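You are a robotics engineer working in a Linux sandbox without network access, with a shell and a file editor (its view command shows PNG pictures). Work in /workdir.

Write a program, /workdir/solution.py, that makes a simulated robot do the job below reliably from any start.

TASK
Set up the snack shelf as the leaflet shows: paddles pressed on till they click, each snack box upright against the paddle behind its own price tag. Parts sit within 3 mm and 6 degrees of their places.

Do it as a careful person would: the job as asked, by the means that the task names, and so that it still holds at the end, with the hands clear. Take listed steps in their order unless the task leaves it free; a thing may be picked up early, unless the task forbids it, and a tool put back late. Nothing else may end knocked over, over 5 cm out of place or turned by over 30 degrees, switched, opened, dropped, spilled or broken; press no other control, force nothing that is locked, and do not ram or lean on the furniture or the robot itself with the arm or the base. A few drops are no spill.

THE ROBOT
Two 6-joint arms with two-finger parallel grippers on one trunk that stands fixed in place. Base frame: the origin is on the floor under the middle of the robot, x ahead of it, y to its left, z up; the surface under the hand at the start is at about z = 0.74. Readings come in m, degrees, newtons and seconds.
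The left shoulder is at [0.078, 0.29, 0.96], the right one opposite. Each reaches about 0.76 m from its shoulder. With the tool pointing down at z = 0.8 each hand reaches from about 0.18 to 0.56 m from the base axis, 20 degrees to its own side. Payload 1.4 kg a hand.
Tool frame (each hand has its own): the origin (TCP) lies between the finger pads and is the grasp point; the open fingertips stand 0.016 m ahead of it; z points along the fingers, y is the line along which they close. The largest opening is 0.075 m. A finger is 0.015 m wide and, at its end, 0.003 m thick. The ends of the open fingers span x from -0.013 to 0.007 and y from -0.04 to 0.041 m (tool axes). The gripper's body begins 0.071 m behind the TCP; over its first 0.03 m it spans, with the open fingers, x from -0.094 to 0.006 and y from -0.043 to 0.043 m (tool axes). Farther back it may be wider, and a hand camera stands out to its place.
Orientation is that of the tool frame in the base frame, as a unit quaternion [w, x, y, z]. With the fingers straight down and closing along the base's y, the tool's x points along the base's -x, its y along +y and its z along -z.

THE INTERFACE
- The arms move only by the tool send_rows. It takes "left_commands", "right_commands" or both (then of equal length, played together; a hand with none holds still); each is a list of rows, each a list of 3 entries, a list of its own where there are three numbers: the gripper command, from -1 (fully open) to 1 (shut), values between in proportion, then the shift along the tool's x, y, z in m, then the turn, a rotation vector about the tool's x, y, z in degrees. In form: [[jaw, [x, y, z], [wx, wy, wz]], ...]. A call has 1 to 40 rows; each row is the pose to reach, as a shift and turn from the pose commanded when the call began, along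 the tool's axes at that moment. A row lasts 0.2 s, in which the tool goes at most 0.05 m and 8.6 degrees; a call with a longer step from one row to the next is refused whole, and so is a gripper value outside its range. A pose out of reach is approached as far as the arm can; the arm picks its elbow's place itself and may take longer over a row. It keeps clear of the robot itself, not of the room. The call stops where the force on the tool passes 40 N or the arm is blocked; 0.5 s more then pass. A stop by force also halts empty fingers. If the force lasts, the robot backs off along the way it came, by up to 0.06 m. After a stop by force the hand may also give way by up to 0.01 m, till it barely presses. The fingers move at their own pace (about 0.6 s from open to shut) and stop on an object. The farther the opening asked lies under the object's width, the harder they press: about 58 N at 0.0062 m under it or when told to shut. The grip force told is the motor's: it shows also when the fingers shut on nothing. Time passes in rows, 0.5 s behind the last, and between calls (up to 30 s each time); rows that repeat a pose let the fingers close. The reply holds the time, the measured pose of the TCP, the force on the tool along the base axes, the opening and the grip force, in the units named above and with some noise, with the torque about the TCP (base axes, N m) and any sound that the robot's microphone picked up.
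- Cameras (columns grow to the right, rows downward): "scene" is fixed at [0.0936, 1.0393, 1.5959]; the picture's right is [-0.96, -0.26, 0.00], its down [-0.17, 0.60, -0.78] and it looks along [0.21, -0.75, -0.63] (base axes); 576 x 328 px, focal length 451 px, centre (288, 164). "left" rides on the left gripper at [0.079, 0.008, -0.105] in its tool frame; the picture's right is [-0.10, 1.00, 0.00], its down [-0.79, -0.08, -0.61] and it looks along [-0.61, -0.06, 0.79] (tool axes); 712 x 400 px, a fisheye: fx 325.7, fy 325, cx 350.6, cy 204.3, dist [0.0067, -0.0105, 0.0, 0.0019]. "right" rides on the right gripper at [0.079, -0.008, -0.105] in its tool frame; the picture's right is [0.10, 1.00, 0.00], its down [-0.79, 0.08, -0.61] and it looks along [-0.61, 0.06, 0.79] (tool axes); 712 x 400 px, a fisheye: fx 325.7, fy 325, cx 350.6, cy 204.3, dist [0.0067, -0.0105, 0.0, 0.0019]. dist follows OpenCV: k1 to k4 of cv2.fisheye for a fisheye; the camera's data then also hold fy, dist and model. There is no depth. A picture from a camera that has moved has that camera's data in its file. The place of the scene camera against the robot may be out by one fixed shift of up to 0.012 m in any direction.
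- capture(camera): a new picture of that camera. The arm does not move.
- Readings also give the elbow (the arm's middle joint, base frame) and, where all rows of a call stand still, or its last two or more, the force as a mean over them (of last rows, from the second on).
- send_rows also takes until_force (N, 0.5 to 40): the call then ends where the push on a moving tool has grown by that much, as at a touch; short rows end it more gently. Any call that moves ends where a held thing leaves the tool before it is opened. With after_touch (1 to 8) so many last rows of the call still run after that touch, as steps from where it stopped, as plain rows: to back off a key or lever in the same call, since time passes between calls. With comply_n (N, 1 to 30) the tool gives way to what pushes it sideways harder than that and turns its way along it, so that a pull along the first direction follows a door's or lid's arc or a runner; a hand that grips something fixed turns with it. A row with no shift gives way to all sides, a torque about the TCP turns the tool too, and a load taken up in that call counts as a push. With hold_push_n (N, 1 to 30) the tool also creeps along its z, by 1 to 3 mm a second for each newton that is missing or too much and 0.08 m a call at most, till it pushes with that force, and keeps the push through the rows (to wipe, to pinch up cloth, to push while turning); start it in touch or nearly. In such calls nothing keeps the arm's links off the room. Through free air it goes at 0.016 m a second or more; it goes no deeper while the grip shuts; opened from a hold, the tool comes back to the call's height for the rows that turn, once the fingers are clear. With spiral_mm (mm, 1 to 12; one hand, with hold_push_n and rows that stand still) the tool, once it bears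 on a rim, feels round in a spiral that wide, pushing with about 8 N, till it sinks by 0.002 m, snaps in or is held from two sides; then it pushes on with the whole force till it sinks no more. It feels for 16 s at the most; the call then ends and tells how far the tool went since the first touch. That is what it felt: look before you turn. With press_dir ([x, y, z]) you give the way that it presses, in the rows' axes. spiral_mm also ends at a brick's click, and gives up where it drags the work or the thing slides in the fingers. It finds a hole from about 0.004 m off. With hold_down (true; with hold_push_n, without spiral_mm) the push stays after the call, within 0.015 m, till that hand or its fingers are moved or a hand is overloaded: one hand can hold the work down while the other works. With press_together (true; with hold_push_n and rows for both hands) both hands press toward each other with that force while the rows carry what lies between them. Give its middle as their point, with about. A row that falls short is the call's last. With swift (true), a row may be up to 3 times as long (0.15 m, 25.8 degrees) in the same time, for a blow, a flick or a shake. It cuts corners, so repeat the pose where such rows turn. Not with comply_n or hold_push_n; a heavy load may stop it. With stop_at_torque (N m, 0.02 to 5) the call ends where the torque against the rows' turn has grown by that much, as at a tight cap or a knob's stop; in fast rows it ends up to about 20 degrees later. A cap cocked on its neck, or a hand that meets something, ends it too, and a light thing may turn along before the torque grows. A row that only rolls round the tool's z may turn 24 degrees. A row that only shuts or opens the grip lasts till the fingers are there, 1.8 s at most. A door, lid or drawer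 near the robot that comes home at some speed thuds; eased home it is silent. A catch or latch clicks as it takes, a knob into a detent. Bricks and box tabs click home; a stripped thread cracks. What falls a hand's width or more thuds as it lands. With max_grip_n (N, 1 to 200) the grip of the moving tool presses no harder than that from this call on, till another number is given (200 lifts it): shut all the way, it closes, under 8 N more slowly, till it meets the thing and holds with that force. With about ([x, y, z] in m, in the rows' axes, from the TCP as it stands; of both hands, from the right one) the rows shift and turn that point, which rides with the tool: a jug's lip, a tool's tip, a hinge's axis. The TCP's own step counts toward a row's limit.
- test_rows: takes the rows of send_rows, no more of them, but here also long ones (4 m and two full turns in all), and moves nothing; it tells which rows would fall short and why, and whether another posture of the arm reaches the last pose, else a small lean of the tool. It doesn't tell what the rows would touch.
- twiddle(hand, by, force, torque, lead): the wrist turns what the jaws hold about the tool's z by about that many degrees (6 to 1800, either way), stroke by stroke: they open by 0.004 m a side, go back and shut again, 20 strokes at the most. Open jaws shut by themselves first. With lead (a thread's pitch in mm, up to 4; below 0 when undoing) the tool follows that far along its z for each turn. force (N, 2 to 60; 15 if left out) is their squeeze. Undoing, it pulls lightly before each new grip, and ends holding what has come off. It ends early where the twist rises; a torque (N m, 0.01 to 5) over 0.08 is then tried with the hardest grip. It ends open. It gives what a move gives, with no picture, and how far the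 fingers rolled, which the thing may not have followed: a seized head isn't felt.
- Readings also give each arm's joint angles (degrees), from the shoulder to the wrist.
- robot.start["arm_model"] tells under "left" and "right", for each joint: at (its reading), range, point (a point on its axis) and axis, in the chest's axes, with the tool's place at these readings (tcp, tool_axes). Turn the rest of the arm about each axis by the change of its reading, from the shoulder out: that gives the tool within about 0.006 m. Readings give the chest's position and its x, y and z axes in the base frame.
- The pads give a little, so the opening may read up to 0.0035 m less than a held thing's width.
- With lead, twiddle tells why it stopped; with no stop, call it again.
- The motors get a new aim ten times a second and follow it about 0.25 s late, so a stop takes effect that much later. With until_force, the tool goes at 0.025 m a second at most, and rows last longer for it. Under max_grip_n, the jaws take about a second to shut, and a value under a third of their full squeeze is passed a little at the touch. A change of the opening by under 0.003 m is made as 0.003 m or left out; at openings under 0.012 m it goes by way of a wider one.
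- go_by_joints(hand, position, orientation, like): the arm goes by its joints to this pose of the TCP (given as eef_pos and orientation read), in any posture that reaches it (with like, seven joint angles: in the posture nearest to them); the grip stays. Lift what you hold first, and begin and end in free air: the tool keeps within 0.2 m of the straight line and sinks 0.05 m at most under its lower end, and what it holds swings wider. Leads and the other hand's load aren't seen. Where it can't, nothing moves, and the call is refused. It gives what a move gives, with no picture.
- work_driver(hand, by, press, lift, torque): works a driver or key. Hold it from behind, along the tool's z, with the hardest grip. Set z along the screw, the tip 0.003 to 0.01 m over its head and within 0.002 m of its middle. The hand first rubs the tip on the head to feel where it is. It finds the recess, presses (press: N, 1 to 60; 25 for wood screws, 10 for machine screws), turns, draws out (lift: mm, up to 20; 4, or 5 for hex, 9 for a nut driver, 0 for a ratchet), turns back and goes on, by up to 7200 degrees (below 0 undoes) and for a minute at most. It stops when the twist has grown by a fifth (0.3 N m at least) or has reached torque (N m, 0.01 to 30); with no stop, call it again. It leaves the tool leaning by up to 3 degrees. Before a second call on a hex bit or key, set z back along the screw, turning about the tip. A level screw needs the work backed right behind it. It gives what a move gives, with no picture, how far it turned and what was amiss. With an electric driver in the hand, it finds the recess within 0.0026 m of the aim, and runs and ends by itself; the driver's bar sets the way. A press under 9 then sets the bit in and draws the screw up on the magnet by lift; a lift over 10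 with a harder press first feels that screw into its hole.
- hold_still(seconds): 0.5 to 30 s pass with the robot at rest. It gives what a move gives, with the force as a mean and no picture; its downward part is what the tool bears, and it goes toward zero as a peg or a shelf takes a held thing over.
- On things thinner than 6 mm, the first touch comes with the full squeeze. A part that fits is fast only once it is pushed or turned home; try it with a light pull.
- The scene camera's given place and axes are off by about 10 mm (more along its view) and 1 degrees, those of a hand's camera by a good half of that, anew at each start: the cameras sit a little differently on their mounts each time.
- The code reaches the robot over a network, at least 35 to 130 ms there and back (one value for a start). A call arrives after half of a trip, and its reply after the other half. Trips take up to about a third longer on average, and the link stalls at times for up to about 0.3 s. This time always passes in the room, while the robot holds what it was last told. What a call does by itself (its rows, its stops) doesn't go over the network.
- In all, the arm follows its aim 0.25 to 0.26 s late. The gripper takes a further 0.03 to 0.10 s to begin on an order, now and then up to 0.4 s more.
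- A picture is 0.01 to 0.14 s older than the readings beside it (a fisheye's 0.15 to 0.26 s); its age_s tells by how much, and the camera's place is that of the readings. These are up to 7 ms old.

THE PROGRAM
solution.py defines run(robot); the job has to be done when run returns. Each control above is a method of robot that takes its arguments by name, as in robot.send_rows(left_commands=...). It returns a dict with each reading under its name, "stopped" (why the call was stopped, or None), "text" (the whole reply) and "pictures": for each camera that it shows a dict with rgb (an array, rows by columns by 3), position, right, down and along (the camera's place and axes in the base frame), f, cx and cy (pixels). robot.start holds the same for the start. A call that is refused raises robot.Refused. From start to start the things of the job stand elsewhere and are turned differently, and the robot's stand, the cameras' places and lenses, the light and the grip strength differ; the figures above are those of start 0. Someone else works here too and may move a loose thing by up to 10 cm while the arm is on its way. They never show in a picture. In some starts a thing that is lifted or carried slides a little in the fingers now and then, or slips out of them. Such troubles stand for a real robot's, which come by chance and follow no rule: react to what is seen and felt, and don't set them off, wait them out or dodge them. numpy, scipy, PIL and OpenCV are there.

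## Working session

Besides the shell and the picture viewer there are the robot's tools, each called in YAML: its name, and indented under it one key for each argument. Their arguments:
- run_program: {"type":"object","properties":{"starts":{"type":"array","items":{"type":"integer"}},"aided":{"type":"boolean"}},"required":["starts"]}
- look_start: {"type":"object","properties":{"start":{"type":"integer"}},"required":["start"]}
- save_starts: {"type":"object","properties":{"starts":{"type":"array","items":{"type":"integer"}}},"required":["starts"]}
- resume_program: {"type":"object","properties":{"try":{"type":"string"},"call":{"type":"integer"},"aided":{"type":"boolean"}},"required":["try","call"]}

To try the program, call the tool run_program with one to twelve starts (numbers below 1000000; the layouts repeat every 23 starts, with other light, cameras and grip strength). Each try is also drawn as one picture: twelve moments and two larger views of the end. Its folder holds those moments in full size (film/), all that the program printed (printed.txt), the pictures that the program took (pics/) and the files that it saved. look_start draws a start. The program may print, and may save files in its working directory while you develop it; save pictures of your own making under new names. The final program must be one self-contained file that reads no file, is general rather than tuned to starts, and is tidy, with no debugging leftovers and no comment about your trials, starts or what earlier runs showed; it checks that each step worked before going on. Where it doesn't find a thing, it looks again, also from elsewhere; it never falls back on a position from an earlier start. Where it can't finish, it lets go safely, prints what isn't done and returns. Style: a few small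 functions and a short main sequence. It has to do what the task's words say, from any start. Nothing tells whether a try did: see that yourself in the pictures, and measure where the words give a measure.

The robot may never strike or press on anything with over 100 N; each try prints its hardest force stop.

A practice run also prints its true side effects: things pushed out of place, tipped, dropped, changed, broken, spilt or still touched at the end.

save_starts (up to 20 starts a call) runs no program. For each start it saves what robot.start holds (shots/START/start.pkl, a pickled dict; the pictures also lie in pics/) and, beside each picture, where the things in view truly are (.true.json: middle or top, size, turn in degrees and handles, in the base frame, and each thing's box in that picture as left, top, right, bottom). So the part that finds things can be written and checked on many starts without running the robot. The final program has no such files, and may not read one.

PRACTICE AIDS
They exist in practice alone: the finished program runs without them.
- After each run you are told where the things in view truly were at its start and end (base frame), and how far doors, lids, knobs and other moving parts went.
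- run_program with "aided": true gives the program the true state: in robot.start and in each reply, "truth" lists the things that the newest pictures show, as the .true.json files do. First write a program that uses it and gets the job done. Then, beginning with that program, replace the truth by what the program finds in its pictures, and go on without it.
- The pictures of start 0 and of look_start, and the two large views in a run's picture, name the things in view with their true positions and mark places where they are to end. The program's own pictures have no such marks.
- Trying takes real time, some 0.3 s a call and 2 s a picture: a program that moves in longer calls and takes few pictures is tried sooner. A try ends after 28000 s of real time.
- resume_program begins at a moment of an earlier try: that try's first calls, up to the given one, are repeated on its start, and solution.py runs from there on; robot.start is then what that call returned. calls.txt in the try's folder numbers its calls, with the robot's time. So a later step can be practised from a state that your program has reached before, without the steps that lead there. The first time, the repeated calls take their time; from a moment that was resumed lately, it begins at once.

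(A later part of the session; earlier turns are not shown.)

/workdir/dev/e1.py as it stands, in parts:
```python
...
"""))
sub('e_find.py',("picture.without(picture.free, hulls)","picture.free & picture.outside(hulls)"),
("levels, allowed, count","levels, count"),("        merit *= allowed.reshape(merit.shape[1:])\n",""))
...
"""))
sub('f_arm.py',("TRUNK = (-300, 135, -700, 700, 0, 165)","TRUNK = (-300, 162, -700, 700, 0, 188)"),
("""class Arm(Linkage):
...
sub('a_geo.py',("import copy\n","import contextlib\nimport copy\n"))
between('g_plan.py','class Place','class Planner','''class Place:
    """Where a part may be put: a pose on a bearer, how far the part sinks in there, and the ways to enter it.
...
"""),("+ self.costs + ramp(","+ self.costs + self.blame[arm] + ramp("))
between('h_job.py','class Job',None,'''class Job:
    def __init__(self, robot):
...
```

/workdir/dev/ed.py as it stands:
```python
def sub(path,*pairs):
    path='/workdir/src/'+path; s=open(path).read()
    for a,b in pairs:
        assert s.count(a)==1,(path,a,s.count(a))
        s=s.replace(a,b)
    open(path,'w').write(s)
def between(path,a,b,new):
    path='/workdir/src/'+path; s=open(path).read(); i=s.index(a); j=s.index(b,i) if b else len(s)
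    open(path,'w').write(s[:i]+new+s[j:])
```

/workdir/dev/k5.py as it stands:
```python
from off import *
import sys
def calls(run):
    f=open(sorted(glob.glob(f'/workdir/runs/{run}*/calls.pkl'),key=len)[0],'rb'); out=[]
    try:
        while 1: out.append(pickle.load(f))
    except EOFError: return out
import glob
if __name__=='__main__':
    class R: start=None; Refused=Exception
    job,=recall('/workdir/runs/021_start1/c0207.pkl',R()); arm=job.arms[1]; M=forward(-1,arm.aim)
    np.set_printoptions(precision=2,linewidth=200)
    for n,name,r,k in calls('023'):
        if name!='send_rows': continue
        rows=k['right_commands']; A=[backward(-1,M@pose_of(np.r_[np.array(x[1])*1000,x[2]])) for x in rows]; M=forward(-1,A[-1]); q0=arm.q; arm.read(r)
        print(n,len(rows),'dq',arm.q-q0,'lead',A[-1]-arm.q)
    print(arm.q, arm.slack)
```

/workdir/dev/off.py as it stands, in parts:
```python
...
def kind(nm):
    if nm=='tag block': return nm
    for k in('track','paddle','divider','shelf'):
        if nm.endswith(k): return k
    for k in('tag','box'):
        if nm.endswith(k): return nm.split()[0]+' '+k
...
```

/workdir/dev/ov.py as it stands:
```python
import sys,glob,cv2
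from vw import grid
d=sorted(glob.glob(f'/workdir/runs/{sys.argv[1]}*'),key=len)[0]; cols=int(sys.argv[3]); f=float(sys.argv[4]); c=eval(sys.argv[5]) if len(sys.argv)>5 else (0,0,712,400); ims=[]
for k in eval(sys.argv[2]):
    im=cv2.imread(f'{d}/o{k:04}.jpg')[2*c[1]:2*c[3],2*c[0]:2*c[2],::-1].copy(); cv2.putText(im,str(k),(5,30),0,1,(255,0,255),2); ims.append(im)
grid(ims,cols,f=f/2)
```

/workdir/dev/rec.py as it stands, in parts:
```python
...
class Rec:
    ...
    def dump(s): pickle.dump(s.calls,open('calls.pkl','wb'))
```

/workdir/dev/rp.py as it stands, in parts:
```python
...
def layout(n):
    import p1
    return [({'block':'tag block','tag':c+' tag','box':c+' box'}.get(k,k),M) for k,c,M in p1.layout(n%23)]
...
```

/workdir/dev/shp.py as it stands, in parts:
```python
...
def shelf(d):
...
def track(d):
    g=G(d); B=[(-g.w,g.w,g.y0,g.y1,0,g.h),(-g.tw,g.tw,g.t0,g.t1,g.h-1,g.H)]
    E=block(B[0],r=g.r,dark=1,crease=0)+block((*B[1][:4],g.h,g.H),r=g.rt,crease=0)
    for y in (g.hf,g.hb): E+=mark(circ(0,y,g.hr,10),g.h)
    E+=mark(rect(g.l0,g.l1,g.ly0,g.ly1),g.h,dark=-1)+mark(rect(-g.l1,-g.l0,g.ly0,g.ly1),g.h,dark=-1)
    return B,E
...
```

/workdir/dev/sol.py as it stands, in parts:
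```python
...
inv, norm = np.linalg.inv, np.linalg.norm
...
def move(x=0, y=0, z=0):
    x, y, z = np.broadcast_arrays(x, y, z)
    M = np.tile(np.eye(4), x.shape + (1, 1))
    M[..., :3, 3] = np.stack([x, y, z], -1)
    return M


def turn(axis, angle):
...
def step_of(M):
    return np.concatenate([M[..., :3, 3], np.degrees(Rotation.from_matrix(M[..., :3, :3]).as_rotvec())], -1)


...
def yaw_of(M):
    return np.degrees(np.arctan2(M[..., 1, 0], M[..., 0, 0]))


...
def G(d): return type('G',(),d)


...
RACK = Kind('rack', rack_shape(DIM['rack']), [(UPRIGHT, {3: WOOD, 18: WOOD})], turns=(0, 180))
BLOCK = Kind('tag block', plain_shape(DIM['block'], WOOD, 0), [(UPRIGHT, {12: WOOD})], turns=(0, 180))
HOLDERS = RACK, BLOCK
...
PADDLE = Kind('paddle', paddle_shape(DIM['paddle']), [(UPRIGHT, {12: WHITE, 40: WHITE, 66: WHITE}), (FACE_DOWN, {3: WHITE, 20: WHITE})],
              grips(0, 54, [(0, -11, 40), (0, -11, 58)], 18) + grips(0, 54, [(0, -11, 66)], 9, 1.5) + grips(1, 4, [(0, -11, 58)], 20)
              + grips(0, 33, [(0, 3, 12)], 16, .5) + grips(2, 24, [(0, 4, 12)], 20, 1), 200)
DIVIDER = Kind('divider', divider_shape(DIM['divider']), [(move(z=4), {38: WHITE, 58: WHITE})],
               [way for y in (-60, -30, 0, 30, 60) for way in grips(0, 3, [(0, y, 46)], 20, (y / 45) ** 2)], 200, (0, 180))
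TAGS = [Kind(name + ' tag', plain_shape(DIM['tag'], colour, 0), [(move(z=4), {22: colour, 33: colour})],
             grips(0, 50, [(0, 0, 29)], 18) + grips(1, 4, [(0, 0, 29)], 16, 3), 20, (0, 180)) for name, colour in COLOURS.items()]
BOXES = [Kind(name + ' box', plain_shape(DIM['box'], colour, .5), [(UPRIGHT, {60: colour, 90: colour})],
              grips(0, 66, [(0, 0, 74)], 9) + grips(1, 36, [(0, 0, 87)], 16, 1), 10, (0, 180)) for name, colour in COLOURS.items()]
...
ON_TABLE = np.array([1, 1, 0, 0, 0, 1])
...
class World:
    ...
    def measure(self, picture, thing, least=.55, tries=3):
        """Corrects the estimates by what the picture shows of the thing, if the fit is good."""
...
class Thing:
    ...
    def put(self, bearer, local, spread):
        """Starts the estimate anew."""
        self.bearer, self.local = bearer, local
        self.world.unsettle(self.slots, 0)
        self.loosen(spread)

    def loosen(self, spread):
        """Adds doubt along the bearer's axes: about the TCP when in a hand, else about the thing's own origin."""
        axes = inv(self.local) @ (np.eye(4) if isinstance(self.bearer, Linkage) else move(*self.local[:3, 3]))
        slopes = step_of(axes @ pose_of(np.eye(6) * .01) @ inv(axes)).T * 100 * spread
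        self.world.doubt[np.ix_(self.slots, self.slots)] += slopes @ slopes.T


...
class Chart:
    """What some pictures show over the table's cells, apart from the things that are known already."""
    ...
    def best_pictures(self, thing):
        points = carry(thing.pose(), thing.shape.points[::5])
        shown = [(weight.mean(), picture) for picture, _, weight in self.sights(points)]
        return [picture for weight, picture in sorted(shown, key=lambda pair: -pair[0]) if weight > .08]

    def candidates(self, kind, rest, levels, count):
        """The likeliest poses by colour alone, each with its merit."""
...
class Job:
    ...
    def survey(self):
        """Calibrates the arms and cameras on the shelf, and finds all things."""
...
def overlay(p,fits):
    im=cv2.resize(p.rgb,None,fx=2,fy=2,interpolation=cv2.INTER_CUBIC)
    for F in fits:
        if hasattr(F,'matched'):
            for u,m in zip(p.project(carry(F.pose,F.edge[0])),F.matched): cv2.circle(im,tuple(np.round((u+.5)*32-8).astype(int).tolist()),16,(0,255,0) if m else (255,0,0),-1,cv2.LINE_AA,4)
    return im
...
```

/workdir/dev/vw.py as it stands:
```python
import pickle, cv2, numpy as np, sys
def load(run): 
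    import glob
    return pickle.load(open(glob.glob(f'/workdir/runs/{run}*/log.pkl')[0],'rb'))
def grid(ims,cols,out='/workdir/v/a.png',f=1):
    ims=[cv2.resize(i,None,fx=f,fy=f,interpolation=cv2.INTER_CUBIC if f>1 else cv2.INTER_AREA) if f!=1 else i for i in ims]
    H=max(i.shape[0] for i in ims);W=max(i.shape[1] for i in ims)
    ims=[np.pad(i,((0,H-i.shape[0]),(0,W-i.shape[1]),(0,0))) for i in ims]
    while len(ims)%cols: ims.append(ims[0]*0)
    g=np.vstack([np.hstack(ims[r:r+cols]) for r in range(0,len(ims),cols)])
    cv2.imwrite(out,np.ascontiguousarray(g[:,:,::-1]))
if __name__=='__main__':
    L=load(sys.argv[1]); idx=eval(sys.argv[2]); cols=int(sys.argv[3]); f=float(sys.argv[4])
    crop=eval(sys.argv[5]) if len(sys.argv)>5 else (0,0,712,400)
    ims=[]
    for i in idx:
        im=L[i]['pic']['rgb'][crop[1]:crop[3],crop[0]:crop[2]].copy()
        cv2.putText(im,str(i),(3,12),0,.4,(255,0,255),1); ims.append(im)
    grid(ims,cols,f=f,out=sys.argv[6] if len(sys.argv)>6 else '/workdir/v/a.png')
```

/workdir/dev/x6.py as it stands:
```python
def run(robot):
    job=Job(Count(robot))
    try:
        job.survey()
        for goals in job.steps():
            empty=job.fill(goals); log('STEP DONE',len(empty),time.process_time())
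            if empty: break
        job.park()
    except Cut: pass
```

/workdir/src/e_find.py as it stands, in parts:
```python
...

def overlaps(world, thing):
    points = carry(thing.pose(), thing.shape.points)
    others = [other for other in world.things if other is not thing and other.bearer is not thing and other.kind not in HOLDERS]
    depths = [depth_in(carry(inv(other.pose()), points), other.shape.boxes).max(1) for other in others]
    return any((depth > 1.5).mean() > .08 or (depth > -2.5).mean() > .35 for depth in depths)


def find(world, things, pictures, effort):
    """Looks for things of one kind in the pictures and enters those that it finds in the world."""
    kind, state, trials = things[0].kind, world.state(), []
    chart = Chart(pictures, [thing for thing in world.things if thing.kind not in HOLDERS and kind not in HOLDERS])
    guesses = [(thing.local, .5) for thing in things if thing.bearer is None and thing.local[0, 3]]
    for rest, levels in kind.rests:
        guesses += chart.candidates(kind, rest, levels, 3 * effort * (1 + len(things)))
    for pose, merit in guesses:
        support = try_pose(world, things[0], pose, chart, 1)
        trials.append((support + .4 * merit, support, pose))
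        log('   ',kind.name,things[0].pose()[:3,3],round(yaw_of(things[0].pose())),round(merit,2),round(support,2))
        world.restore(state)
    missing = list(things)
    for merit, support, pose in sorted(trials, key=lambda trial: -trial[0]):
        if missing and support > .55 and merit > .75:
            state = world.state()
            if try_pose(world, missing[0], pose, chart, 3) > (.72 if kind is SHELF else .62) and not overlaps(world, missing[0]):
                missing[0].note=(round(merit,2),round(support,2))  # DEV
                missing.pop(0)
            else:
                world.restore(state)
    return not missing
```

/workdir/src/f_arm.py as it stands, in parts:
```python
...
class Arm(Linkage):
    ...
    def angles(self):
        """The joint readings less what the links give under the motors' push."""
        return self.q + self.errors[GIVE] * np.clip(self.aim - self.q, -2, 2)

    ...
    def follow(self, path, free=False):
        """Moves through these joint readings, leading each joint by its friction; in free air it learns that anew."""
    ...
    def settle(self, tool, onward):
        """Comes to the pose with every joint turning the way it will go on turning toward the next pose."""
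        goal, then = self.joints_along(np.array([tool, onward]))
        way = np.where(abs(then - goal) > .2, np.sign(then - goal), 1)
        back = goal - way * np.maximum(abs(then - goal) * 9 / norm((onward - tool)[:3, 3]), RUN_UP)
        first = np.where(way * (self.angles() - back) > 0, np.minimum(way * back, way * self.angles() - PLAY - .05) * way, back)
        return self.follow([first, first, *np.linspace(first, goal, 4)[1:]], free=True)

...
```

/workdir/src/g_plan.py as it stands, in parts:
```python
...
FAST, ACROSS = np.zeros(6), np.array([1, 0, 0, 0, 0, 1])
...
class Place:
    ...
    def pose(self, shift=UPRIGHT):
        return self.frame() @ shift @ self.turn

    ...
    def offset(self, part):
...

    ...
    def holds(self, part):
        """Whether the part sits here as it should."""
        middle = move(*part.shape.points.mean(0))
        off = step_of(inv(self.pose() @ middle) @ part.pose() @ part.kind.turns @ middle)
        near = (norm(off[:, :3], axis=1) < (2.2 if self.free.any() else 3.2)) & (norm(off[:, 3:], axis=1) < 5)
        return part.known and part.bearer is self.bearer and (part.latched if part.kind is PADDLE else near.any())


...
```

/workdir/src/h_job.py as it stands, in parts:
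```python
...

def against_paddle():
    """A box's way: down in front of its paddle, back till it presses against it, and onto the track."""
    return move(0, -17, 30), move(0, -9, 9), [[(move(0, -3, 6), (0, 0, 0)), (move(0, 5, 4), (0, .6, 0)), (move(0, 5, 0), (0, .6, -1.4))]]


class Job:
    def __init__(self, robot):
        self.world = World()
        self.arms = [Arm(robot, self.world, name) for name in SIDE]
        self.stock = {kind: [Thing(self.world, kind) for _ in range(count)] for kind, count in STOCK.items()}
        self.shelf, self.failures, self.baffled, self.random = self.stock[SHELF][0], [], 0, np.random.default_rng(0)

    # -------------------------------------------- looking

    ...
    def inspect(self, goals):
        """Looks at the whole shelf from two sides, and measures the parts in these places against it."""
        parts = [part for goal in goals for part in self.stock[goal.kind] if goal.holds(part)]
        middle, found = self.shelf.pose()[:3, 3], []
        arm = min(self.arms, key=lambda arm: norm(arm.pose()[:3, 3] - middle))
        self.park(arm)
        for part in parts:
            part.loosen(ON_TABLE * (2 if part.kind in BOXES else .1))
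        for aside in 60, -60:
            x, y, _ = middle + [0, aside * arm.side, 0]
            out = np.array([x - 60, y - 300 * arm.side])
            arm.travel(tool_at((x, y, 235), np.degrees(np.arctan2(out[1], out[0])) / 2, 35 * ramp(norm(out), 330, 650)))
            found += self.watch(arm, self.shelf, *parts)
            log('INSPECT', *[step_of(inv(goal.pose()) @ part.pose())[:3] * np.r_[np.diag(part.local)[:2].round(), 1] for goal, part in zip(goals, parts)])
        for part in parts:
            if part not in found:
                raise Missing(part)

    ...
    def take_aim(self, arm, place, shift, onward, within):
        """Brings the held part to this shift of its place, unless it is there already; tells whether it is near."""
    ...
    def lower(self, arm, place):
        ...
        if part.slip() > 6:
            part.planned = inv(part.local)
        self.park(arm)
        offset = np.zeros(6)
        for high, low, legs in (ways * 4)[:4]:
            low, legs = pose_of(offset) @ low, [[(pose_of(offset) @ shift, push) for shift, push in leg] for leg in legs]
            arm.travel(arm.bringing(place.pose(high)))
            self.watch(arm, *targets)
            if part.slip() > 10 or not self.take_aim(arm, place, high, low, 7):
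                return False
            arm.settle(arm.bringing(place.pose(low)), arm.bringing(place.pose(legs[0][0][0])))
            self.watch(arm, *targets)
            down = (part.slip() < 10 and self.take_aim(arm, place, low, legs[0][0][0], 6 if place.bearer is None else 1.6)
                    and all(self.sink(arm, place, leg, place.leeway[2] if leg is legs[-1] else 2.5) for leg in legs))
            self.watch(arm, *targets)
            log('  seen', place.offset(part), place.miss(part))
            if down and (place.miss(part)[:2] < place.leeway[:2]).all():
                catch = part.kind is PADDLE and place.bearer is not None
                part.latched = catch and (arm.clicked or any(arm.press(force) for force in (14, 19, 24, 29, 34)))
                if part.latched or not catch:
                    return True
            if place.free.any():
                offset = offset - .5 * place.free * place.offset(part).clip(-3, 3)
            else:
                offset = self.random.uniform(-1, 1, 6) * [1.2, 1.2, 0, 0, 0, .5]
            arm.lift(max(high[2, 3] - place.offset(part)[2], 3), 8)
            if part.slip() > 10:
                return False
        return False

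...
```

```bash
cd /workdir; ./sm 031; dev/py ev.py 031
```

```text
031_start11 | 43:trL42h 52>s | 62:trR42h 71>s | 83:trR42hh 93>s | 104:trL42(12)hh 115>s | 126:trR42h 135>s 
    | 149:paR54hh 159>s | 169:paR54h 177>s* | 193:paR54h 201>s* LOOK218 <255 miss [ 0.  -0.  -0.1 -1.9 -0.1 -0.2]> LOOK260 <289 miss [ 0.2 -0.5  1.2 -4.9  0.1 -0. ]> LOOK302 UNDONE1 end345
031_start13 | 44:trL42hhhh | 59:trR42h 68> <69 miss [-0.3  1.  -0.3  0.6  1.8 -0. ]>s | 78:trR42h 86>s | 96:trL42 !!99:MISSING track LOOK99 | 126:trL42h 135>s | 145:trR42h 154>s | 166:trL9(17)hh 177>s | 187:trL42h 195>s <211 miss [ 0.2  1.2 -2.3  1.3  0.1  0.2]> 
    | 212:paR54h 221>s* | 237:paR54hh 247>s* | 261:paR54hh 271>s* 
    | 290:diR3hhh 302>s | 317:diR3h 325>s 
    | 344:yTR50h 352>s | 363:gTR50h 371>s | 382:rTR50h 390>s <405 miss [ 0.3  0.8 -2.5  1.4  0.1  0. ]> 
    | 406:rBL66h 415>s | 426:yBL66h 434>s | 444:gBR66h 453>s | 465:gBR66h 473>s | 488:yBL66hhh 501>sss | 532:yBL66hh 542>ssss 572>sss | 597:rBR66hh 608>sss | 637:rBR66h 645>ss <665 miss [ 0.2 -1.7  2.9 -1.9  0.2  0. ]> | 666:rBR66hh 676>s | 687:yBR66hh 697>s | 711:yBR66h 719>s <733 miss [ 0.   0.4 -2.6  0.5  0.4 -0.2]> | 734:yBR66hh 744>s <758 miss [ 0.1 -1.   1.3 -2.1  0.3  0.1]> 
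    end760
031_start3 | 44:trL42h 53>s | 65:trL42hh 75>s | 85:trR42hh 96>s | 108:trL9(17) !!111:MISSING track LOOK111 | 136:trL42h 145>s | 155:trR42h 164>s <177 miss [ 0.   1.1 -2.1  1.   0.1  0.3]> 
    | 180:paR54hhh 192>s* | 206:paR54hh 216>s* | 231:paR54h 239>s* <257 miss [ 0.3  2.1 -4.5  1.8  0.1  0.1]> 
    | 258:diR3h 266>s | 280:diR3h 288>s 
    | 308:yTR50h 316>s | 328:rTR50h 336>s | 349:gTR50h 357>s <369 miss [ 0.1  0.6 -1.9  1.   0.2  0.2]> 
    | 372:rBL66h 381>ss | 400:rBR66 <402 miss [ 0.1  0.7 -2.2  1.1 -0.1  0.2]>hh 411>sss | 437:yBL66hh 448>ssss | 481:gBR66h 490>sss 
    end521
031_start7 | 44:trL42h 53>s | 63:trL42h 71>s | 81:trL42h 89>s | 99:trL42h 107>s | 117:trL42hhh 129>s | 139:trL42hh 149>s 
    | 166:paR54hhh 179>s | 189:paL54h 198>s* | 211:paR33(20)h 220>s | 231:paL33h 240>s | 250:paL54h 258>s* | 272:paR33(22)h 281>s | 291:paL33h 300>s | 310:paL54h 318>s* 
    | 335:diL3hhh 347>s | 361:diR3h 370>s 
    | 389:yTR4(15)hhh 401>ss | 422:rTR50h 430>s | 442:gTR50h 450>s 
    | 466:rBL66hhhh 481>ss | 500:gBR66hh 511>sss | 537:yBL66hh 548>s 
    end566
031_start9 | 44:trL42(28)hh 55>s | 65:trR9(22)hhh 78>s | 89:trR42hhhh 103>s | 113:trL42h 122>s | 132:trR42hh 143>s <156 miss [ 0.1  0.7 -3.4  1.9 -0.1  0.2]> 
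    | 157:paR4hhhh 171>s* | 186:paR33(20)h 194>s | 205:paR33h 213>s | 224:paR4hhh 236>s* | 251:paR24(21)h 259>s | 269:paR33h 277>s | 287:paR54h 295>s* 
    | 314:diR3hh 324>s | 339:diR3h 347>s 
    | 363:gTR4h 371>s | 381:rTR50h 389>s | 401:yTR50h 409>ss 
    | 433:gBR36hh 443> 445> <451 miss [-0.8 -0.3 -0.9 -2.8  1.5 -0.7]>s LOOK454 LOOK494 LOOK534 UNDONE3 end573
031_start11 14 landiv(-107.0 125.0 -8.5 -84 0) landiv(-112.3 168.7 -8.5 -84 0) yeltag(147.8 362.7 -14.0 -72 0) yelbox(166.8 -439.4 -26.5 29 0) redtag(126.6 385.3 -14.0 -72 0) redbox(8.0 -470.0 -26.5 -83 0) gretag(1.7 373.9 -14.0 -72 0) grebox(-146.5 252.6 -26.5 -71 0) puspad(-46.7 234.9 -26.5 -55 0)
031_start13 14 yelbox(1.0 0.2 -0.5 0 0) redbox(0.4 -0.6 -0.5 1 0) grebox(-0.4 -2.3 -0.5 0 0)
031_start3 14 yelbox(-0.5 -0.6 -0.5 -1 0) redbox(-1.3 -0.7 -0.5 0 0) grebox(0.9 -0.6 -0.5 0 0)
031_start7 14 yelbox(0.6 -0.3 -0.5 1 0) redbox(0.0 -0.5 -0.5 0 0) grebox(-0.4 -1.8 -0.5 1 0)
031_start9 14 yelbox(82.6 391.4 -26.5 -85 0) redbox(54.4 421.1 -26.5 85 0) grebox(-418.7 -332.4 155.5 -6 78)
```

```bash
cd /workdir; grep -E "STOCK|NO PLAN|LOOK" runs/031_start11/log.txt | cut -c1-100 | sed 's/  */ /g' | awk 'NR<=21 || /MISSING|NO PLAN|LOOK|paddle/' | head -50; ./lg 031_start9 433 456 "CHECKP|fit (track|paddle|divider)|moved" | cut -c1-120
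```

```text
[43] STOCK shelf [ 437.1 -113.2 0. ] 172 [96. 68.]
[43] STOCK leaflet [ 704.2 -137.3 -0. ] -97 [83. 69.]
[43] STOCK yellow box [421. 298.5 0. ] 21 [112. 88.]
[43] STOCK red box [493.3 318.8 -0. ] 89 [121. 88.]
[43] STOCK green box [ 453.5 -407.6 -0. ] 101 [116. 83.]
[43] STOCK track [565.1 53.4 -0. ] 85 [127. 94.]
[43] STOCK track [338.6 172.6 -0. ] 11 [125. 95.]
[43] STOCK track [711.1 234.4 -0. ] 110 [123. 89.]
[43] STOCK tag block [ 304.7 -384.8 0. ] 100 [109. 80.]
[43] STOCK yellow tag [ 340.1 -378.4 4. ] 101 [109. 81.]
[43] STOCK red tag [ 270. -391.6 4. ] 100 [97. 78.]
[43] STOCK green tag [ 305.6 -385.3 4. ] 100 [103. 85.]
[43] STOCK divider [ 567.6 -264.3 4. ] 88 [90. 70.]
[43] STOCK divider [ 566.5 -308.2 4. ] 88 [84. 67.]
[43] STOCK rack [ 568.4 -286.5 0. ] 88 [97. 76.]
[43] STOCK paddle [ 609.8 -466.4 -0. ] -110 [101. 81.]
[43] STOCK paddle [ 336.6 -389.6 13. ] -80 [88. 69.]
[43] STOCK paddle [ 386. -537.2 -0. ] -92 [82. 75.]
[218] NO PLAN paddle
[218] LOOK AGAIN None
[260] STOCK shelf [ 436.1 -113.5 -0. ] 172 [96. 68.]
[260] STOCK paddle [ 336.9 -165.4 26.1] 172 [101. 81.]
[260] STOCK paddle [ 335. -390.2 13. ] -80 [88. 69.]
[260] STOCK paddle [ 427.1 -178.4 25.9] 172 [82. 75.]
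[260] NO PLAN paddle
[260] LOOK AGAIN None
[302] STOCK paddle [ 336.6 -165.4 26. ] 172 [101. 81.]
[302] STOCK paddle [ 335.3 -389.6 13. ] -80 [88. 69.]
[302] STOCK paddle [ 426.9 -178.4 25.9] 172 [82. 75.]
[302] NO PLAN paddle
[302] LOOK AGAIN None
[344] STOCK paddle [ 336.6 -164.9 26.1] 171 [101. 81.]
[344] STOCK paddle [ 334.9 -389.9 13. ] -80 [88. 69.]
[344] STOCK paddle [ 426.8 -178. 25.9] 172 [82. 75.]
[433] fit shelf 0.92 n119 s1.8
[433] fit yellow tag 0.00 n0 s0.0
[433] fit red tag 0.00 n0 s0.0
[433] fit green tag 0.86 n16 s0.2
[433] true yellow tag [ 4 -9 -1 -1 0]
[433] true red tag [ 4 -11 0 -1 -1]
[433] true green tag [ 3 -13 0 -1 0]
[433] INSPECT [ 0.2 -0.3 0.1] [-0.7 -0.1 -0.5] [ 0.5 0.5 -0.3]
[433] STEP DONE 0 118.85
[433] PLAN green box 4.4 right 36 to [573.1 -75.5 25.5]
[435] fit shelf 0.00 n0 s0.0
[435] fit yellow tag 0.00 n0 s0.0
[435] fit green box 0.83 n91 s0.8
[435] true green box [-6 -8 0 -2 0]
[437] fit shelf 0.00 n0 s0.0
[437] fit yellow tag 0.00 n0 s0.0
[437] WIDE green box 0.82 0.94 14.3 1.65 [-1. 0.2 -0.5 0.3 0.5 0.4]
[437] fit green box 0.93 n110 s1.6
[437] true green box [-6 -7 0 -2 -1]
[437] hover miss [-1.1 -2.6 -2. -0.3 0.6 0.7]
[439] fit shelf 0.00 n0 s0.0
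[439] fit yellow tag 0.00 n0 s0.0
[439] fit green box 0.96 n109 s0.7
[439] true green box [-6 -7 0 -2 -1]
[439] hover miss [-0.5 -0.4 -1.2 -0.2 0.1 0.3]
[441] grip [-0.2 0.3 -0.2 -0.2 -0. -0.2] 35.4 11.0
[443] fit shelf 0.00 n0 s0.0
[443] fit yellow tag 0.00 n0 s0.0
[443] fit green box 0.94 n102 s0.7
[443] true green box [-7 -6 0 -1 0] slip 1.0
[443] PLAN green box 3.0 right False to [573.1 -75.5 25.5]
[445] fit shelf 0.97 n99 s0.8
[445] WIDE green box 0.35 0.94 56.37 2.6 [ 17.9 -0.2 3.7 -0.5 -11.7 0.2]
[445] fit green box 0.94 n91 s2.6
[445] true green box [ 2 -13 2 -1 0] slip 12.3
[445] PLAN green box 17.7 right False to [573.1 -75.6 25.5]
[447] fit shelf 0.96 n82 s0.6
[447] WIDE green box 0.57 0.93 20.79 2.18 [13.6 0.6 5. 0.3 -7.6 0. ]
[447] fit green box 0.92 n76 s2.2
[447] true green box [ 3 -13 -1 -2 4] slip 9.3
[448] above [-9.7 7.3 9. 0.1 1.9 -1.1]
[449] above [-8.1 4.3 8.2 -0.1 1.8 -0.8]
[450] above [-6.8 4.7 6.8 -0. 1.3 -0.8]
[451] EVENT miss [-0.8 -0.3 -0.9 -2.8 1.5 -0.7]
[452] fit shelf 0.92 n86 s0.8
[452] WIDE green box 0.39 0.85 26.0 2.18 [ 50.8 0.6 -6. 0.2 -28.7 0.2]
[452] fit green box 0.84 n62 s2.2
[452] true green box [ 12 -11 20 -2 2] slip 39.2
[453] fit shelf 1.00 n78 s0.2
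[453] fit green box 0.89 n62 s0.5
[453] true green box [ 12 -11 20 -2 1] slip 39.3
[453] seen [-27.9 -15.4 17.5 0. 24.5 -1.2] [31.2 16.1 31.2]
[454] NO PLAN green box
[454] LOOK AGAIN None
```

```bash
cd /workdir; for r in 13 3 7; do echo $r;  awk '/PLAN.*box/{f=1} f' runs/031_start$r/log.txt | grep -E "seen|released|INSPECT|PLAN.*66" | sed 's/  */ /g' | cut -c1-120 | head -$([ $r = 13 ] && echo 32 || echo 16); done
```

```text
13
[406] PLAN red box 4.4 left 66 to [526.5 -55.6 25.1]
[422] seen [-0.2 2.2 1.2 -0.6 0.4 0. ] [0.2 2.2 1.6]
[426] released [ 0.8 0.3 0.8 -0.2 0.1 -0.3]
[426] PLAN yellow box 2.5 left 66 to [516.8 33.2 24.9]
[440] seen [ 0.2 1.7 2. -0.6 -0.3 0. ] [0.2 1.8 2.4]
[444] released [ 0. 0.5 0.7 -0.2 -0.1 0.3]
[444] PLAN green box 2.4 right 66 to [ 536.6 -147.9 24.7]
[461] seen [-0.5 -0.4 -1. -1.2 -0.4 -0.2] [ 0.5 0.5 -0.4]
[465] released [ 1.2 2.2 0.6 0.2 0.1 -0.7]
[465] PLAN green box 2.3 right 66 to [ 538.1 -146.5 25.4]
[480] seen [ 0. -1.4 -0.8 -0.9 -0.4 -0.3] [ 0.1 1.6 -0.3]
[484] released [ 1. -0. 0.1 0.1 0.1 -0.6]
[486] INSPECT [-1.3 -2.2 1. ] [ 0.3 -0.9 0.8] [ 0.4 -0.8 0.2]
[488] INSPECT [-0.9 -2.1 1. ] [ 0.5 -1.3 0.8] [ 0.5 -1. 0.2]
[488] PLAN yellow box 2.6 left 66 to [517.3 32.2 25. ]
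[508] seen [-5.2 0.9 2. -0.9 1. 0. ] [5.2 1. 2.9]
[516] seen [-3.3 0.5 2.1 -0.8 1. 0.1] [3.3 0.6 3. ]
[524] seen [ 0.6 0.1 1.4 -1.2 0.7 0.3] [0.7 0.2 2.2]
[528] released [ 0.8 0.3 0.6 -0.4 -0.1 1.1]
[530] INSPECT [-1.4 -1.5 0.8] [ 0.2 -1. 0.8] [-2.2 -0.2 0.3]
[532] INSPECT [-1. -1.9 0.8] [ 2. -0.4 1.1] [-0.4 -0. 0.3]
[532] PLAN yellow box 2.8 left 66 to [516.8 30.5 24.9]
[549] seen [-4.3 1. 1.8 -0.7 1.1 -0. ] [4.4 1.1 2.7]
[556] seen [-2.4 -0. 1.9 -0.8 1.1 0.1] [2.4 0.1 2.8]
[564] seen [-1.9 -1.3 2.1 -1.1 1.2 0.1] [1.9 1.3 3.1]
[571] seen [ 2.2 -1. 1.9 -1. 0.4 -0.2] [2.3 1.1 2.5]
[579] seen [-2. -0.3 2.2 -1.1 0.8 -0.2] [2. 0.4 3. ]
[586] seen [-2.2 -0.5 2. -0.8 1. 0. ] [2.2 0.5 2.8]
[593] seen [-1.3 -0.7 1.7 -0.9 0.8 -0. ] [1.3 0.7 2.4]
[597] released [-1.1 -0.1 0.1 0.1 -0.1 -0.1]
[597] PLAN red box 2.3 right 66 to [528.2 -60.2 25. ]
[615] seen [ 2.7 0.8 1.8 -0.5 -0.8 0.4] [2.8 1. 2.4]
3
[372] PLAN red box 4.4 left 66 to [558.4 -56.3 25.8]
[389] seen [-2.5 3.8 0.4 -0.6 0.1 -0. ] [2.5 3.8 0.7]
[396] seen [-0.9 4.3 0.5 -0.4 0.1 -0.1] [1. 4.3 0.7]
[400] released [-1.4 5.6 0.8 0.2 -0.3 0.4]
[400] PLAN red box 3.1 right 66 to [556.9 -57.1 25.3]
[418] seen [ 4.3 1. 0.6 -0.6 -0.8 -0.1] [4.4 1. 1.3]
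[426] seen [ 3.2 1.9 0.8 -0.4 -0.7 -0.3] [3.3 2.1 1.4]
[433] seen [-0.9 1. 0.8 -0.5 -0.8 0.3] [1. 1.2 1.5]
[437] released [-0.9 0.4 0.6 -0.8 0.5 0.2]
[437] PLAN yellow box 3.2 left 66 to [564.4 34. 25.1]
[456] seen [-2.7 -1. 1.6 -1.1 0.6 -0. ] [2.7 1. 2.3]
[463] seen [-2.5 -1.8 1.8 -1.2 0.8 0. ] [2.5 1.8 2.6]
[470] seen [-2.5 -2.7 2.1 -1.5 0.8 -0.1] [2.5 2.8 3.1]
[477] seen [-1.6 -3.1 2.1 -1.5 1.1 0. ] [1.6 3.1 3.2]
[481] released [-1.6 -0.3 0.1 0.4 -0.2 -0.1]
[481] PLAN green box 2.4 right 66 to [ 553.4 -150.2 25.1]
7
[466] PLAN red box 3.0 left 66 to [500.6 102.2 26.2]
[489] seen [-2.3 1.3 2.5 -0.9 0.6 0.1] [2.3 1.4 3.1]
[496] seen [-0.3 1.5 2.3 -0.8 0.6 -0.1] [0.3 1.6 2.9]
[500] released [ 0.3 0.1 1. -0.3 0.1 -0.2]
[500] PLAN green box 3.0 right 66 to [492.1 12.2 26. ]
[519] seen [ 5.5 -0.2 0.3 -0.7 -1.2 -0. ] [5.5 0.3 1.2]
[526] seen [ 2.3 0.2 0.2 -0.7 -1.1 0.2] [2.4 0.4 1.1]
[533] seen [-0.4 -1.2 0.1 -1.1 -0.6 0.5] [0.5 1.5 0.8]
[537] released [ 1.2 -0.1 0.4 0.1 0.1 0.1]
[537] PLAN yellow box 2.2 left 66 to [509.8 192.5 25.6]
[557] seen [ 0.2 1.5 -1.7 -0.8 0.1 0.6] [ 0.4 1.9 -1.3]
[561] released [-1.5 -0.1 0. -0.1 -0.2 0.5]
[563] INSPECT [0.4 0. 0.2] [-0.3 -0.6 1. ] [-1. -0.2 0.4]
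[565] INSPECT [ 0.1 -0. 0.1] [-0.4 -0.6 1.1] [-0.6 1.7 0.9]
```

```bash
cd /workdir; dev/py ov.py 031_start9 "[443,445,447,452]" 2 0.8; ./lg 031_start9 443 452 "CHECKP|fit|true|WIDE"; cat > /tmp/t.py <<'E'
from k5 import *
for n,name,r,k in calls('031_start9'):
    if 441<=n<=452:
        T=[t for t in r.get('truth') or [] if 'green apple' in t['name']]
        print(n,name,r.get('right_finger_gap'),r.get('right_gripper_force'),r.get('right_eef_pos'),len(k.get('right_commands',[])),[(t['centre'],t['yaw'],t['tilt']) for t in T])
E
dev/py /tmp/t.py
```

```text
[443] PLAN green box 3.0 right False to [573.1 -75.5 25.5]
[444] moved [ 8.3 -4.7 -8.2 0.7 -4.4 -4.5] [ 1. -1. 1. -1. -1. -1.] 50.44 [12.3, 4.9, 3.5]
[445] PLAN green box 17.7 right False to [573.1 -75.6 25.5]
[446] moved [-2.6 -4.8 -5.2 -5.5 9.6 -5.5] [ 1. 1. 1. -1. 1. -1.] 76.3 [0.0, -0.6, 4.9]
[448] moved [ -6.4 -5.6 -0.4 -13.1 8.3 -2.5] [ 1. 1. 1. -1. 1. 1.] 88.54 [0.4, -0.9, 4.3]
[448] above [-9.7 7.3 9. 0.1 1.9 -1.1]
[449] moved [ -3.7 -6.1 2.7 -14.5 7.1 -1. ] [ 1. 1. 1. -1. 1. 1.] 88.51 [0.4, -2.0, 5.2]
[449] above [-8.1 4.3 8.2 -0.1 1.8 -0.8]
[450] moved [-4.6 -4.5 -0.2 -8.6 4.8 -1.1] [ 1. 1. 1. -1. 1. 1.] 88.51 [1.2, -1.4, 5.5]
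[450] above [-6.8 4.7 6.8 -0. 1.3 -0.8]
[451] EVENT miss [-0.8 -0.3 -0.9 -2.8 1.5 -0.7]
[451] moved [ -8. -3.5 -9.1 -28.1 15.3 -6.7] [ 1. 1. -1. 1. 1. 1.] 89.44 [-6.7, -6.5, 2.2]
441 send_rows 0.0354 11.0 [0.4303, -0.5372, 0.8294] 3 [([0.429, -0.542, 0.788], -60.0, 0)]
442 send_rows 0.0354 11.2 [0.4271, -0.5348, 0.8504] 8 [([0.424, -0.539, 0.808], -60.0, 1)]
443 capture None None None 0 [([0.424, -0.539, 0.807], -60.0, 1)]
444 send_rows 0.0354 12.0 [0.5794, -0.0985, 0.895] 26 [([0.569, -0.095, 0.856], 7.0, 11)]
445 capture None None None 0 [([0.569, -0.095, 0.856], 7.0, 11)]
446 send_rows 0.0354 11.3 [0.5856, -0.1104, 0.8906] 20 [([0.577, -0.11, 0.856], 4.0, 10)]
447 capture None None None 0 [([0.578, -0.11, 0.856], 4.0, 10)]
448 send_rows 0.0354 11.6 [0.5886, -0.1112, 0.8848] 9 [([0.578, -0.111, 0.853], 4.0, 13)]
449 send_rows 0.0354 11.1 [0.5872, -0.1092, 0.8839] 10 [([0.575, -0.109, 0.853], 4.0, 15)]
450 send_rows 0.0354 11.1 [0.5866, -0.1095, 0.8828] 10 [([0.573, -0.109, 0.852], 4.0, 17)]
451 send_rows 0.0354 11.3 [0.5971, -0.1022, 0.8718] 8 [([0.579, -0.103, 0.846], 3.0, 26)]
452 capture None None None 0 [([0.579, -0.103, 0.846], 3.0, 26)]
```

View /workdir/v/a.png

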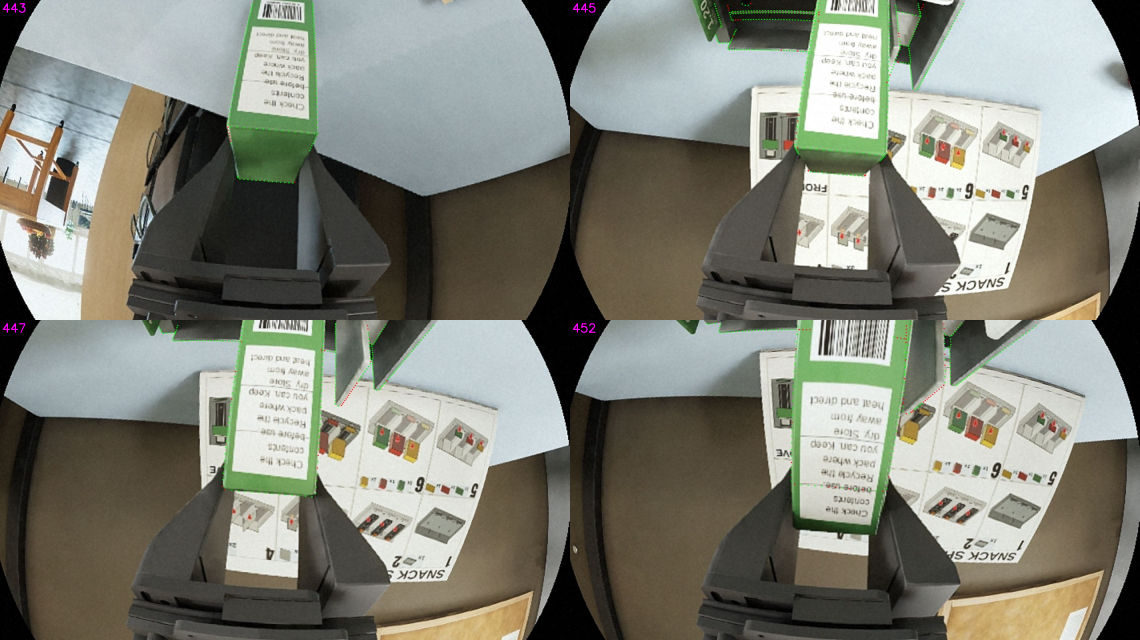

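```bash
cd /workdir; cat > /tmp/e.py <<'E'
from ed import *
between('h_job.py','def against_paddle():','class Job:','''def against_paddle():
    """A box's way: down in front of its paddle, back till its foot presses against it, and onto the track."""
    def at(y, height, push=(0, 0, 0)):
        return move(0, 18 + y, height) @ turn(0, 1.5) @ move(0, -18), push

    return at(-22, 72)[0], at(-9, 11)[0], [[at(-3, 7), at(2, 5, (0, .9, 0)), at(2, 1, (0, .9, -1.3))]]


''')
sub('h_job.py',("not self.take_aim(arm, place, high, low, 7)","not self.take_aim(arm, place, high, low, 5)"),
("offset = offset - .5 * place.free * place.offset(part).clip(-3, 3)","offset = offset - .55 * place.free * place.offset(part).clip(-5, 5)"),
("part.loosen(ON_TABLE * (2 if part.kind in BOXES else .1))","part.loosen(ON_TABLE * .1 + (part.kind in BOXES) * (ON_TABLE * .6 + ACROSS * .6))"))
sub('g_plan.py',("""        off = step_of(inv(self.pose() @ middle) @ part.pose() @ part.kind.turns @ middle)
        near = (norm(off[:, :3], axis=1) < (2.2 if self.free.any() else 3.2)) & (norm(off[:, 3:], axis=1) < 5)
""","""        off = step_of(inv(self.pose() @ middle) @ part.pose() @ part.kind.turns @ middle)
        near = (norm(off[:, :3] / (3.3 - 1.1 * self.free[:3]), axis=1) < 1) & (norm(off[:, 3:], axis=1) < 5)
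"""))
sub('f_arm.py',("""        return self.follow([first, first, *np.linspace(first, goal, 4)[1:]], free=True)""",
"""        rows = int(norm((tool - self.pose())[:3, 3]) / 12) + 2
        return self.follow([*np.linspace(self.angles(), first, rows)[1:], first, *np.linspace(first, goal, 4)[1:]], free=True)"""))
sub('e_find.py',("""    others = [other for other in world.things if other is not thing and other.bearer is not thing and other.kind not in HOLDERS]
""","""    others = [other for other in world.things if other is not thing and other.bearer is not thing and not belong(thing.kind, other.kind)]
"""),("""def overlaps(world, thing):""","""def belong(*kinds):
    \"\"\"Whether one of the two is a holder that the other stands in.\"\"\"
    return {*kinds} in [{RACK, DIVIDER}] + [{BLOCK, tag} for tag in TAGS]


def overlaps(world, thing):"""),
("[thing for thing in world.things if thing.kind not in HOLDERS and kind not in HOLDERS])","[thing for thing in world.things if not belong(kind, thing.kind)])"))
E
dev/py /tmp/e.py; dev/py build.py x6.py; cat dev/rp.py; dev/py rp.py 031_start11 | tail -40 | cut -c1-100
```

```text
"""replay the survey of a run offline: rp.py RUN [RUN...]"""
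from off import *
import sys,glob,json,os,re
from k5 import calls
class Replay:
    Refused=Exception
    def __init__(s,run):
        s.d=d=glob.glob(f'/workdir/runs/{run}')[0]; s.calls=calls(run+'/.'[:0]) if 0 else []
        f=open(d+'/calls.pkl','rb')
        try:
            while 1: s.calls.append(pickle.load(f))
        except EOFError: pass
        s.n=int(d.split('start')[1]); s.start=pickle.load(open(d+'/start.pkl' if os.path.exists(d+'/start.pkl') else f'/workdir/shots/{s.n}/start.pkl','rb'))
        s.pics=sorted((p for p in glob.glob(d+'/pics/*.png') if '/000_' not in p),key=lambda p:int(os.path.basename(p).split('_')[0])); s.i=s.k=0
    def capture(s,camera):
        while s.calls[s.i][1]!='capture': s.i+=1
        s.i+=1; p=s.pics[s.k]; s.k+=1; assert camera in os.path.basename(p)
        return {'pictures':{camera:{**s.start['pictures'][camera],'rgb':cv2.imread(p)[:,:,::-1].copy()}}}
    def send_rows(s,**k):
        if s.calls[s.i][1]=='capture': return {**s.calls[s.i-1][2],'text':''}
        s.i+=1
        if 'hand' not in k:
            while s.calls[s.i][1]=='send_rows' and list(k)[0] in s.calls[s.i][3]: s.i+=1
        return {**s.calls[s.i-1][2],'text':''}
    go_by_joints=send_rows
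def layout(n):
    import p1
    return [({'block':'tag block','tag':c+' tag','box':c+' box'}.get(k,k),M) for k,c,M in p1.layout(n%23)]
def survey(run,full=True):
    if run.isdigit():
        r=type('R',(),dict(n=int(run),start=pickle.load(open(f'/workdir/shots/{run}/start.pkl','rb')))); job=Job(r); L=sv.pics(r.n)
        def look_from(a,views):
            P=[]
            for l in L:
                if l[1]==a.name and l[2]=='survey': a.q,a.aim,a.gap=l[3:6]; P.append(Picture(a,l[6]))
            return P
        job.look_from=look_from
        for a in job.arms: a.resume=lambda q: None
    else: r=Replay(run); job=Job(r)
    keep={}
    job.look_again=lambda *a: None; ts=job.take_stock
    def take_stock(p): keep['p']=p; return ts(p) if full else True
    job.take_stock=take_stock; job.survey(); return r,job,keep['p']
if __name__=='__main__':
    for run in sys.argv[1:]:
        t0=time.process_time(); r,job,P=survey(run); tr=layout(r.n); out=[]
        G=np.eye(4) if not job.shelf.known else job.shelf.pose()@inv([M for k,M in tr if k=='shelf'][0])
        for k,ts in job.stock.items():
            for t in ts:
                if not t.known: out.append('MISS:'+k.name); continue
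                c=[G@M@T for kk,M in tr if kk==k.name for T in k.turns]
                e=step_of(inv(np.array(c))@t.pose()) if c else np.zeros((1,6)); e=e[norm(e,axis=1).argmin()]
                out.append(f'{k.name[:2]}{t.note[1]*100:.0f}'+(f'!({norm(e[:3]):.0f},{norm(e[3:]):.0f})' if norm(e)>9 else ''))
        print(run,*out,f'{time.process_time()-t0:.0f}s',flush=True)
031_start11 sh68 le69 ye88 re88 gr83 tr94 tr95 tr89 ta80 ye81 re78 gr85 di70 di67 ra76 pa81 pa75 MIS
```

```bash
cd /workdir; cat > /tmp/t.py <<'E'
from rp import *
import sol
from vw import grid as G
r,job,P=survey('031_start11'); tr=layout(11)
Gm=job.shelf.pose()@inv([M for k,M in tr if k=='shelf'][0])
t=[t for t in job.stock[PADDLE] if not t.known][0]
chart=Chart(P,[x for x in job.world.things])
for rest,levels in PADDLE.rests[:1]:
    print([(p[:2,3],round(yaw_of(p)),round(float(m),2)) for p,m in chart.candidates(PADDLE,rest,levels,8)])
M=[Gm@M for k,M in tr if k=='paddle'][1]; print(M[:3,3],yaw_of(M))
t.known=True; t.put(None,M,ON_TABLE*6+.1); ims=[]
for p in chart.best_pictures(t)[:4]:
    F=job.world.measure(p,t,.55,3); print(round(F.support,2),round(F.amount),t.pose()[:3,3]); ims.append(overlay(p,[F]))
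G(ims,2,f=.4)
E
dev/py /tmp/t.py
```

```text
[(array([184., 524.]), 80, 0.37), (array([184., 672.]), -80, 0.34), (array([228., 528.]), -90, 0.35), (array([188., 516.]), -90, 0.34), (array([192., 680.]), 10, 0.3), (array([192., 520.]), 20, 0.34), (array([288., 688.]), -90, 0.25), (array([192., 672.]), -120, 0.3)]
[ 531.7 -430.4   -0.9] -62.79288749468116
0.84 62 [ 531.4 -434.    -0.9]
0.91 40 [ 531.8 -433.9   -0.9]
0.6 45 [ 531.3 -433.8   -0.9]
0.64 27 [ 531.3 -433.8   -0.9]
```

View /workdir/v/a.png

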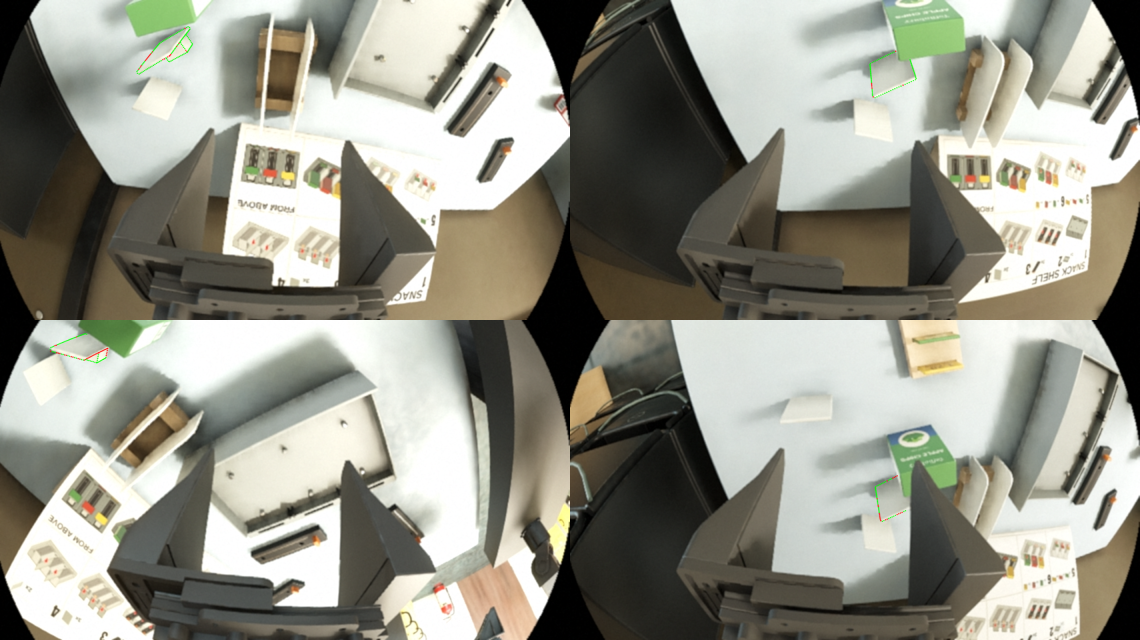

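```bash
cd /workdir; mkdir -p /tmp/surv; cat > dev/cs.py <<'E'
"""cache calibrated surveys in /tmp/surv"""
from rp import *
class Pk(pickle.Pickler):
    def persistent_id(s,o): return 'robot' if isinstance(o,Replay) or type(o).__name__=='R' else ('kind',o.name) if isinstance(o,Kind) and o in STOCK else None
def load(run):
    class U(pickle.Unpickler):
        def persistent_load(s,i): return None if i=='robot' else [k for k in STOCK if k.name==i[1]][0]
    return U(open(f'/tmp/surv/{run}.pkl','rb')).load()
def cached(): return sorted(os.path.basename(p)[:-4] for p in glob.glob('/tmp/surv/*.pkl'))
if __name__=='__main__':
    for run in sys.argv[1:]:
        try: r,job,P=survey(run,False)
        except Exception as e: print(run,'failed',repr(e)); continue
        for p in P: p.maps={}
        for a in job.arms: a.reply=None
        Pk(open(f'/tmp/surv/{run}.pkl','wb')).dump((r.n,job,P))
E
sed -i 's/a.resume=lambda q: None/a.resume=int/; s/job.look_again=lambda \*a: None; ts=job.take_stock/job.look_again=int; ts=job.take_stock/; s/job.take_stock=take_stock; job.survey(); return/job.take_stock=take_stock; job.survey(); [vars(job).pop(k,0) for k in ("take_stock","look_from")]; return/' dev/rp.py
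(dev/py cs.py $(ls runs | grep -E '^0(28|29|30)') & dev/py cs.py $(ls runs | grep -E '^031') 2 4 5 8 10 12; wait); ls /tmp/surv | wc -l
```

```text
17
Traceback (most recent call last):
  File "/workdir/dev/cs.py", line 16, in <module>
    Pk(open(f'/tmp/surv/{run}.pkl','wb')).dump((r.n,job,P))
    ~~~~~~~~~~~~~~~~~~~~~~~~~~~~~~~~~~~~~~~~~~^^^^^^^^^^^^^
_pickle.PicklingError: Can't pickle <class 'rp.R'>: attribute lookup R on rp failed
```

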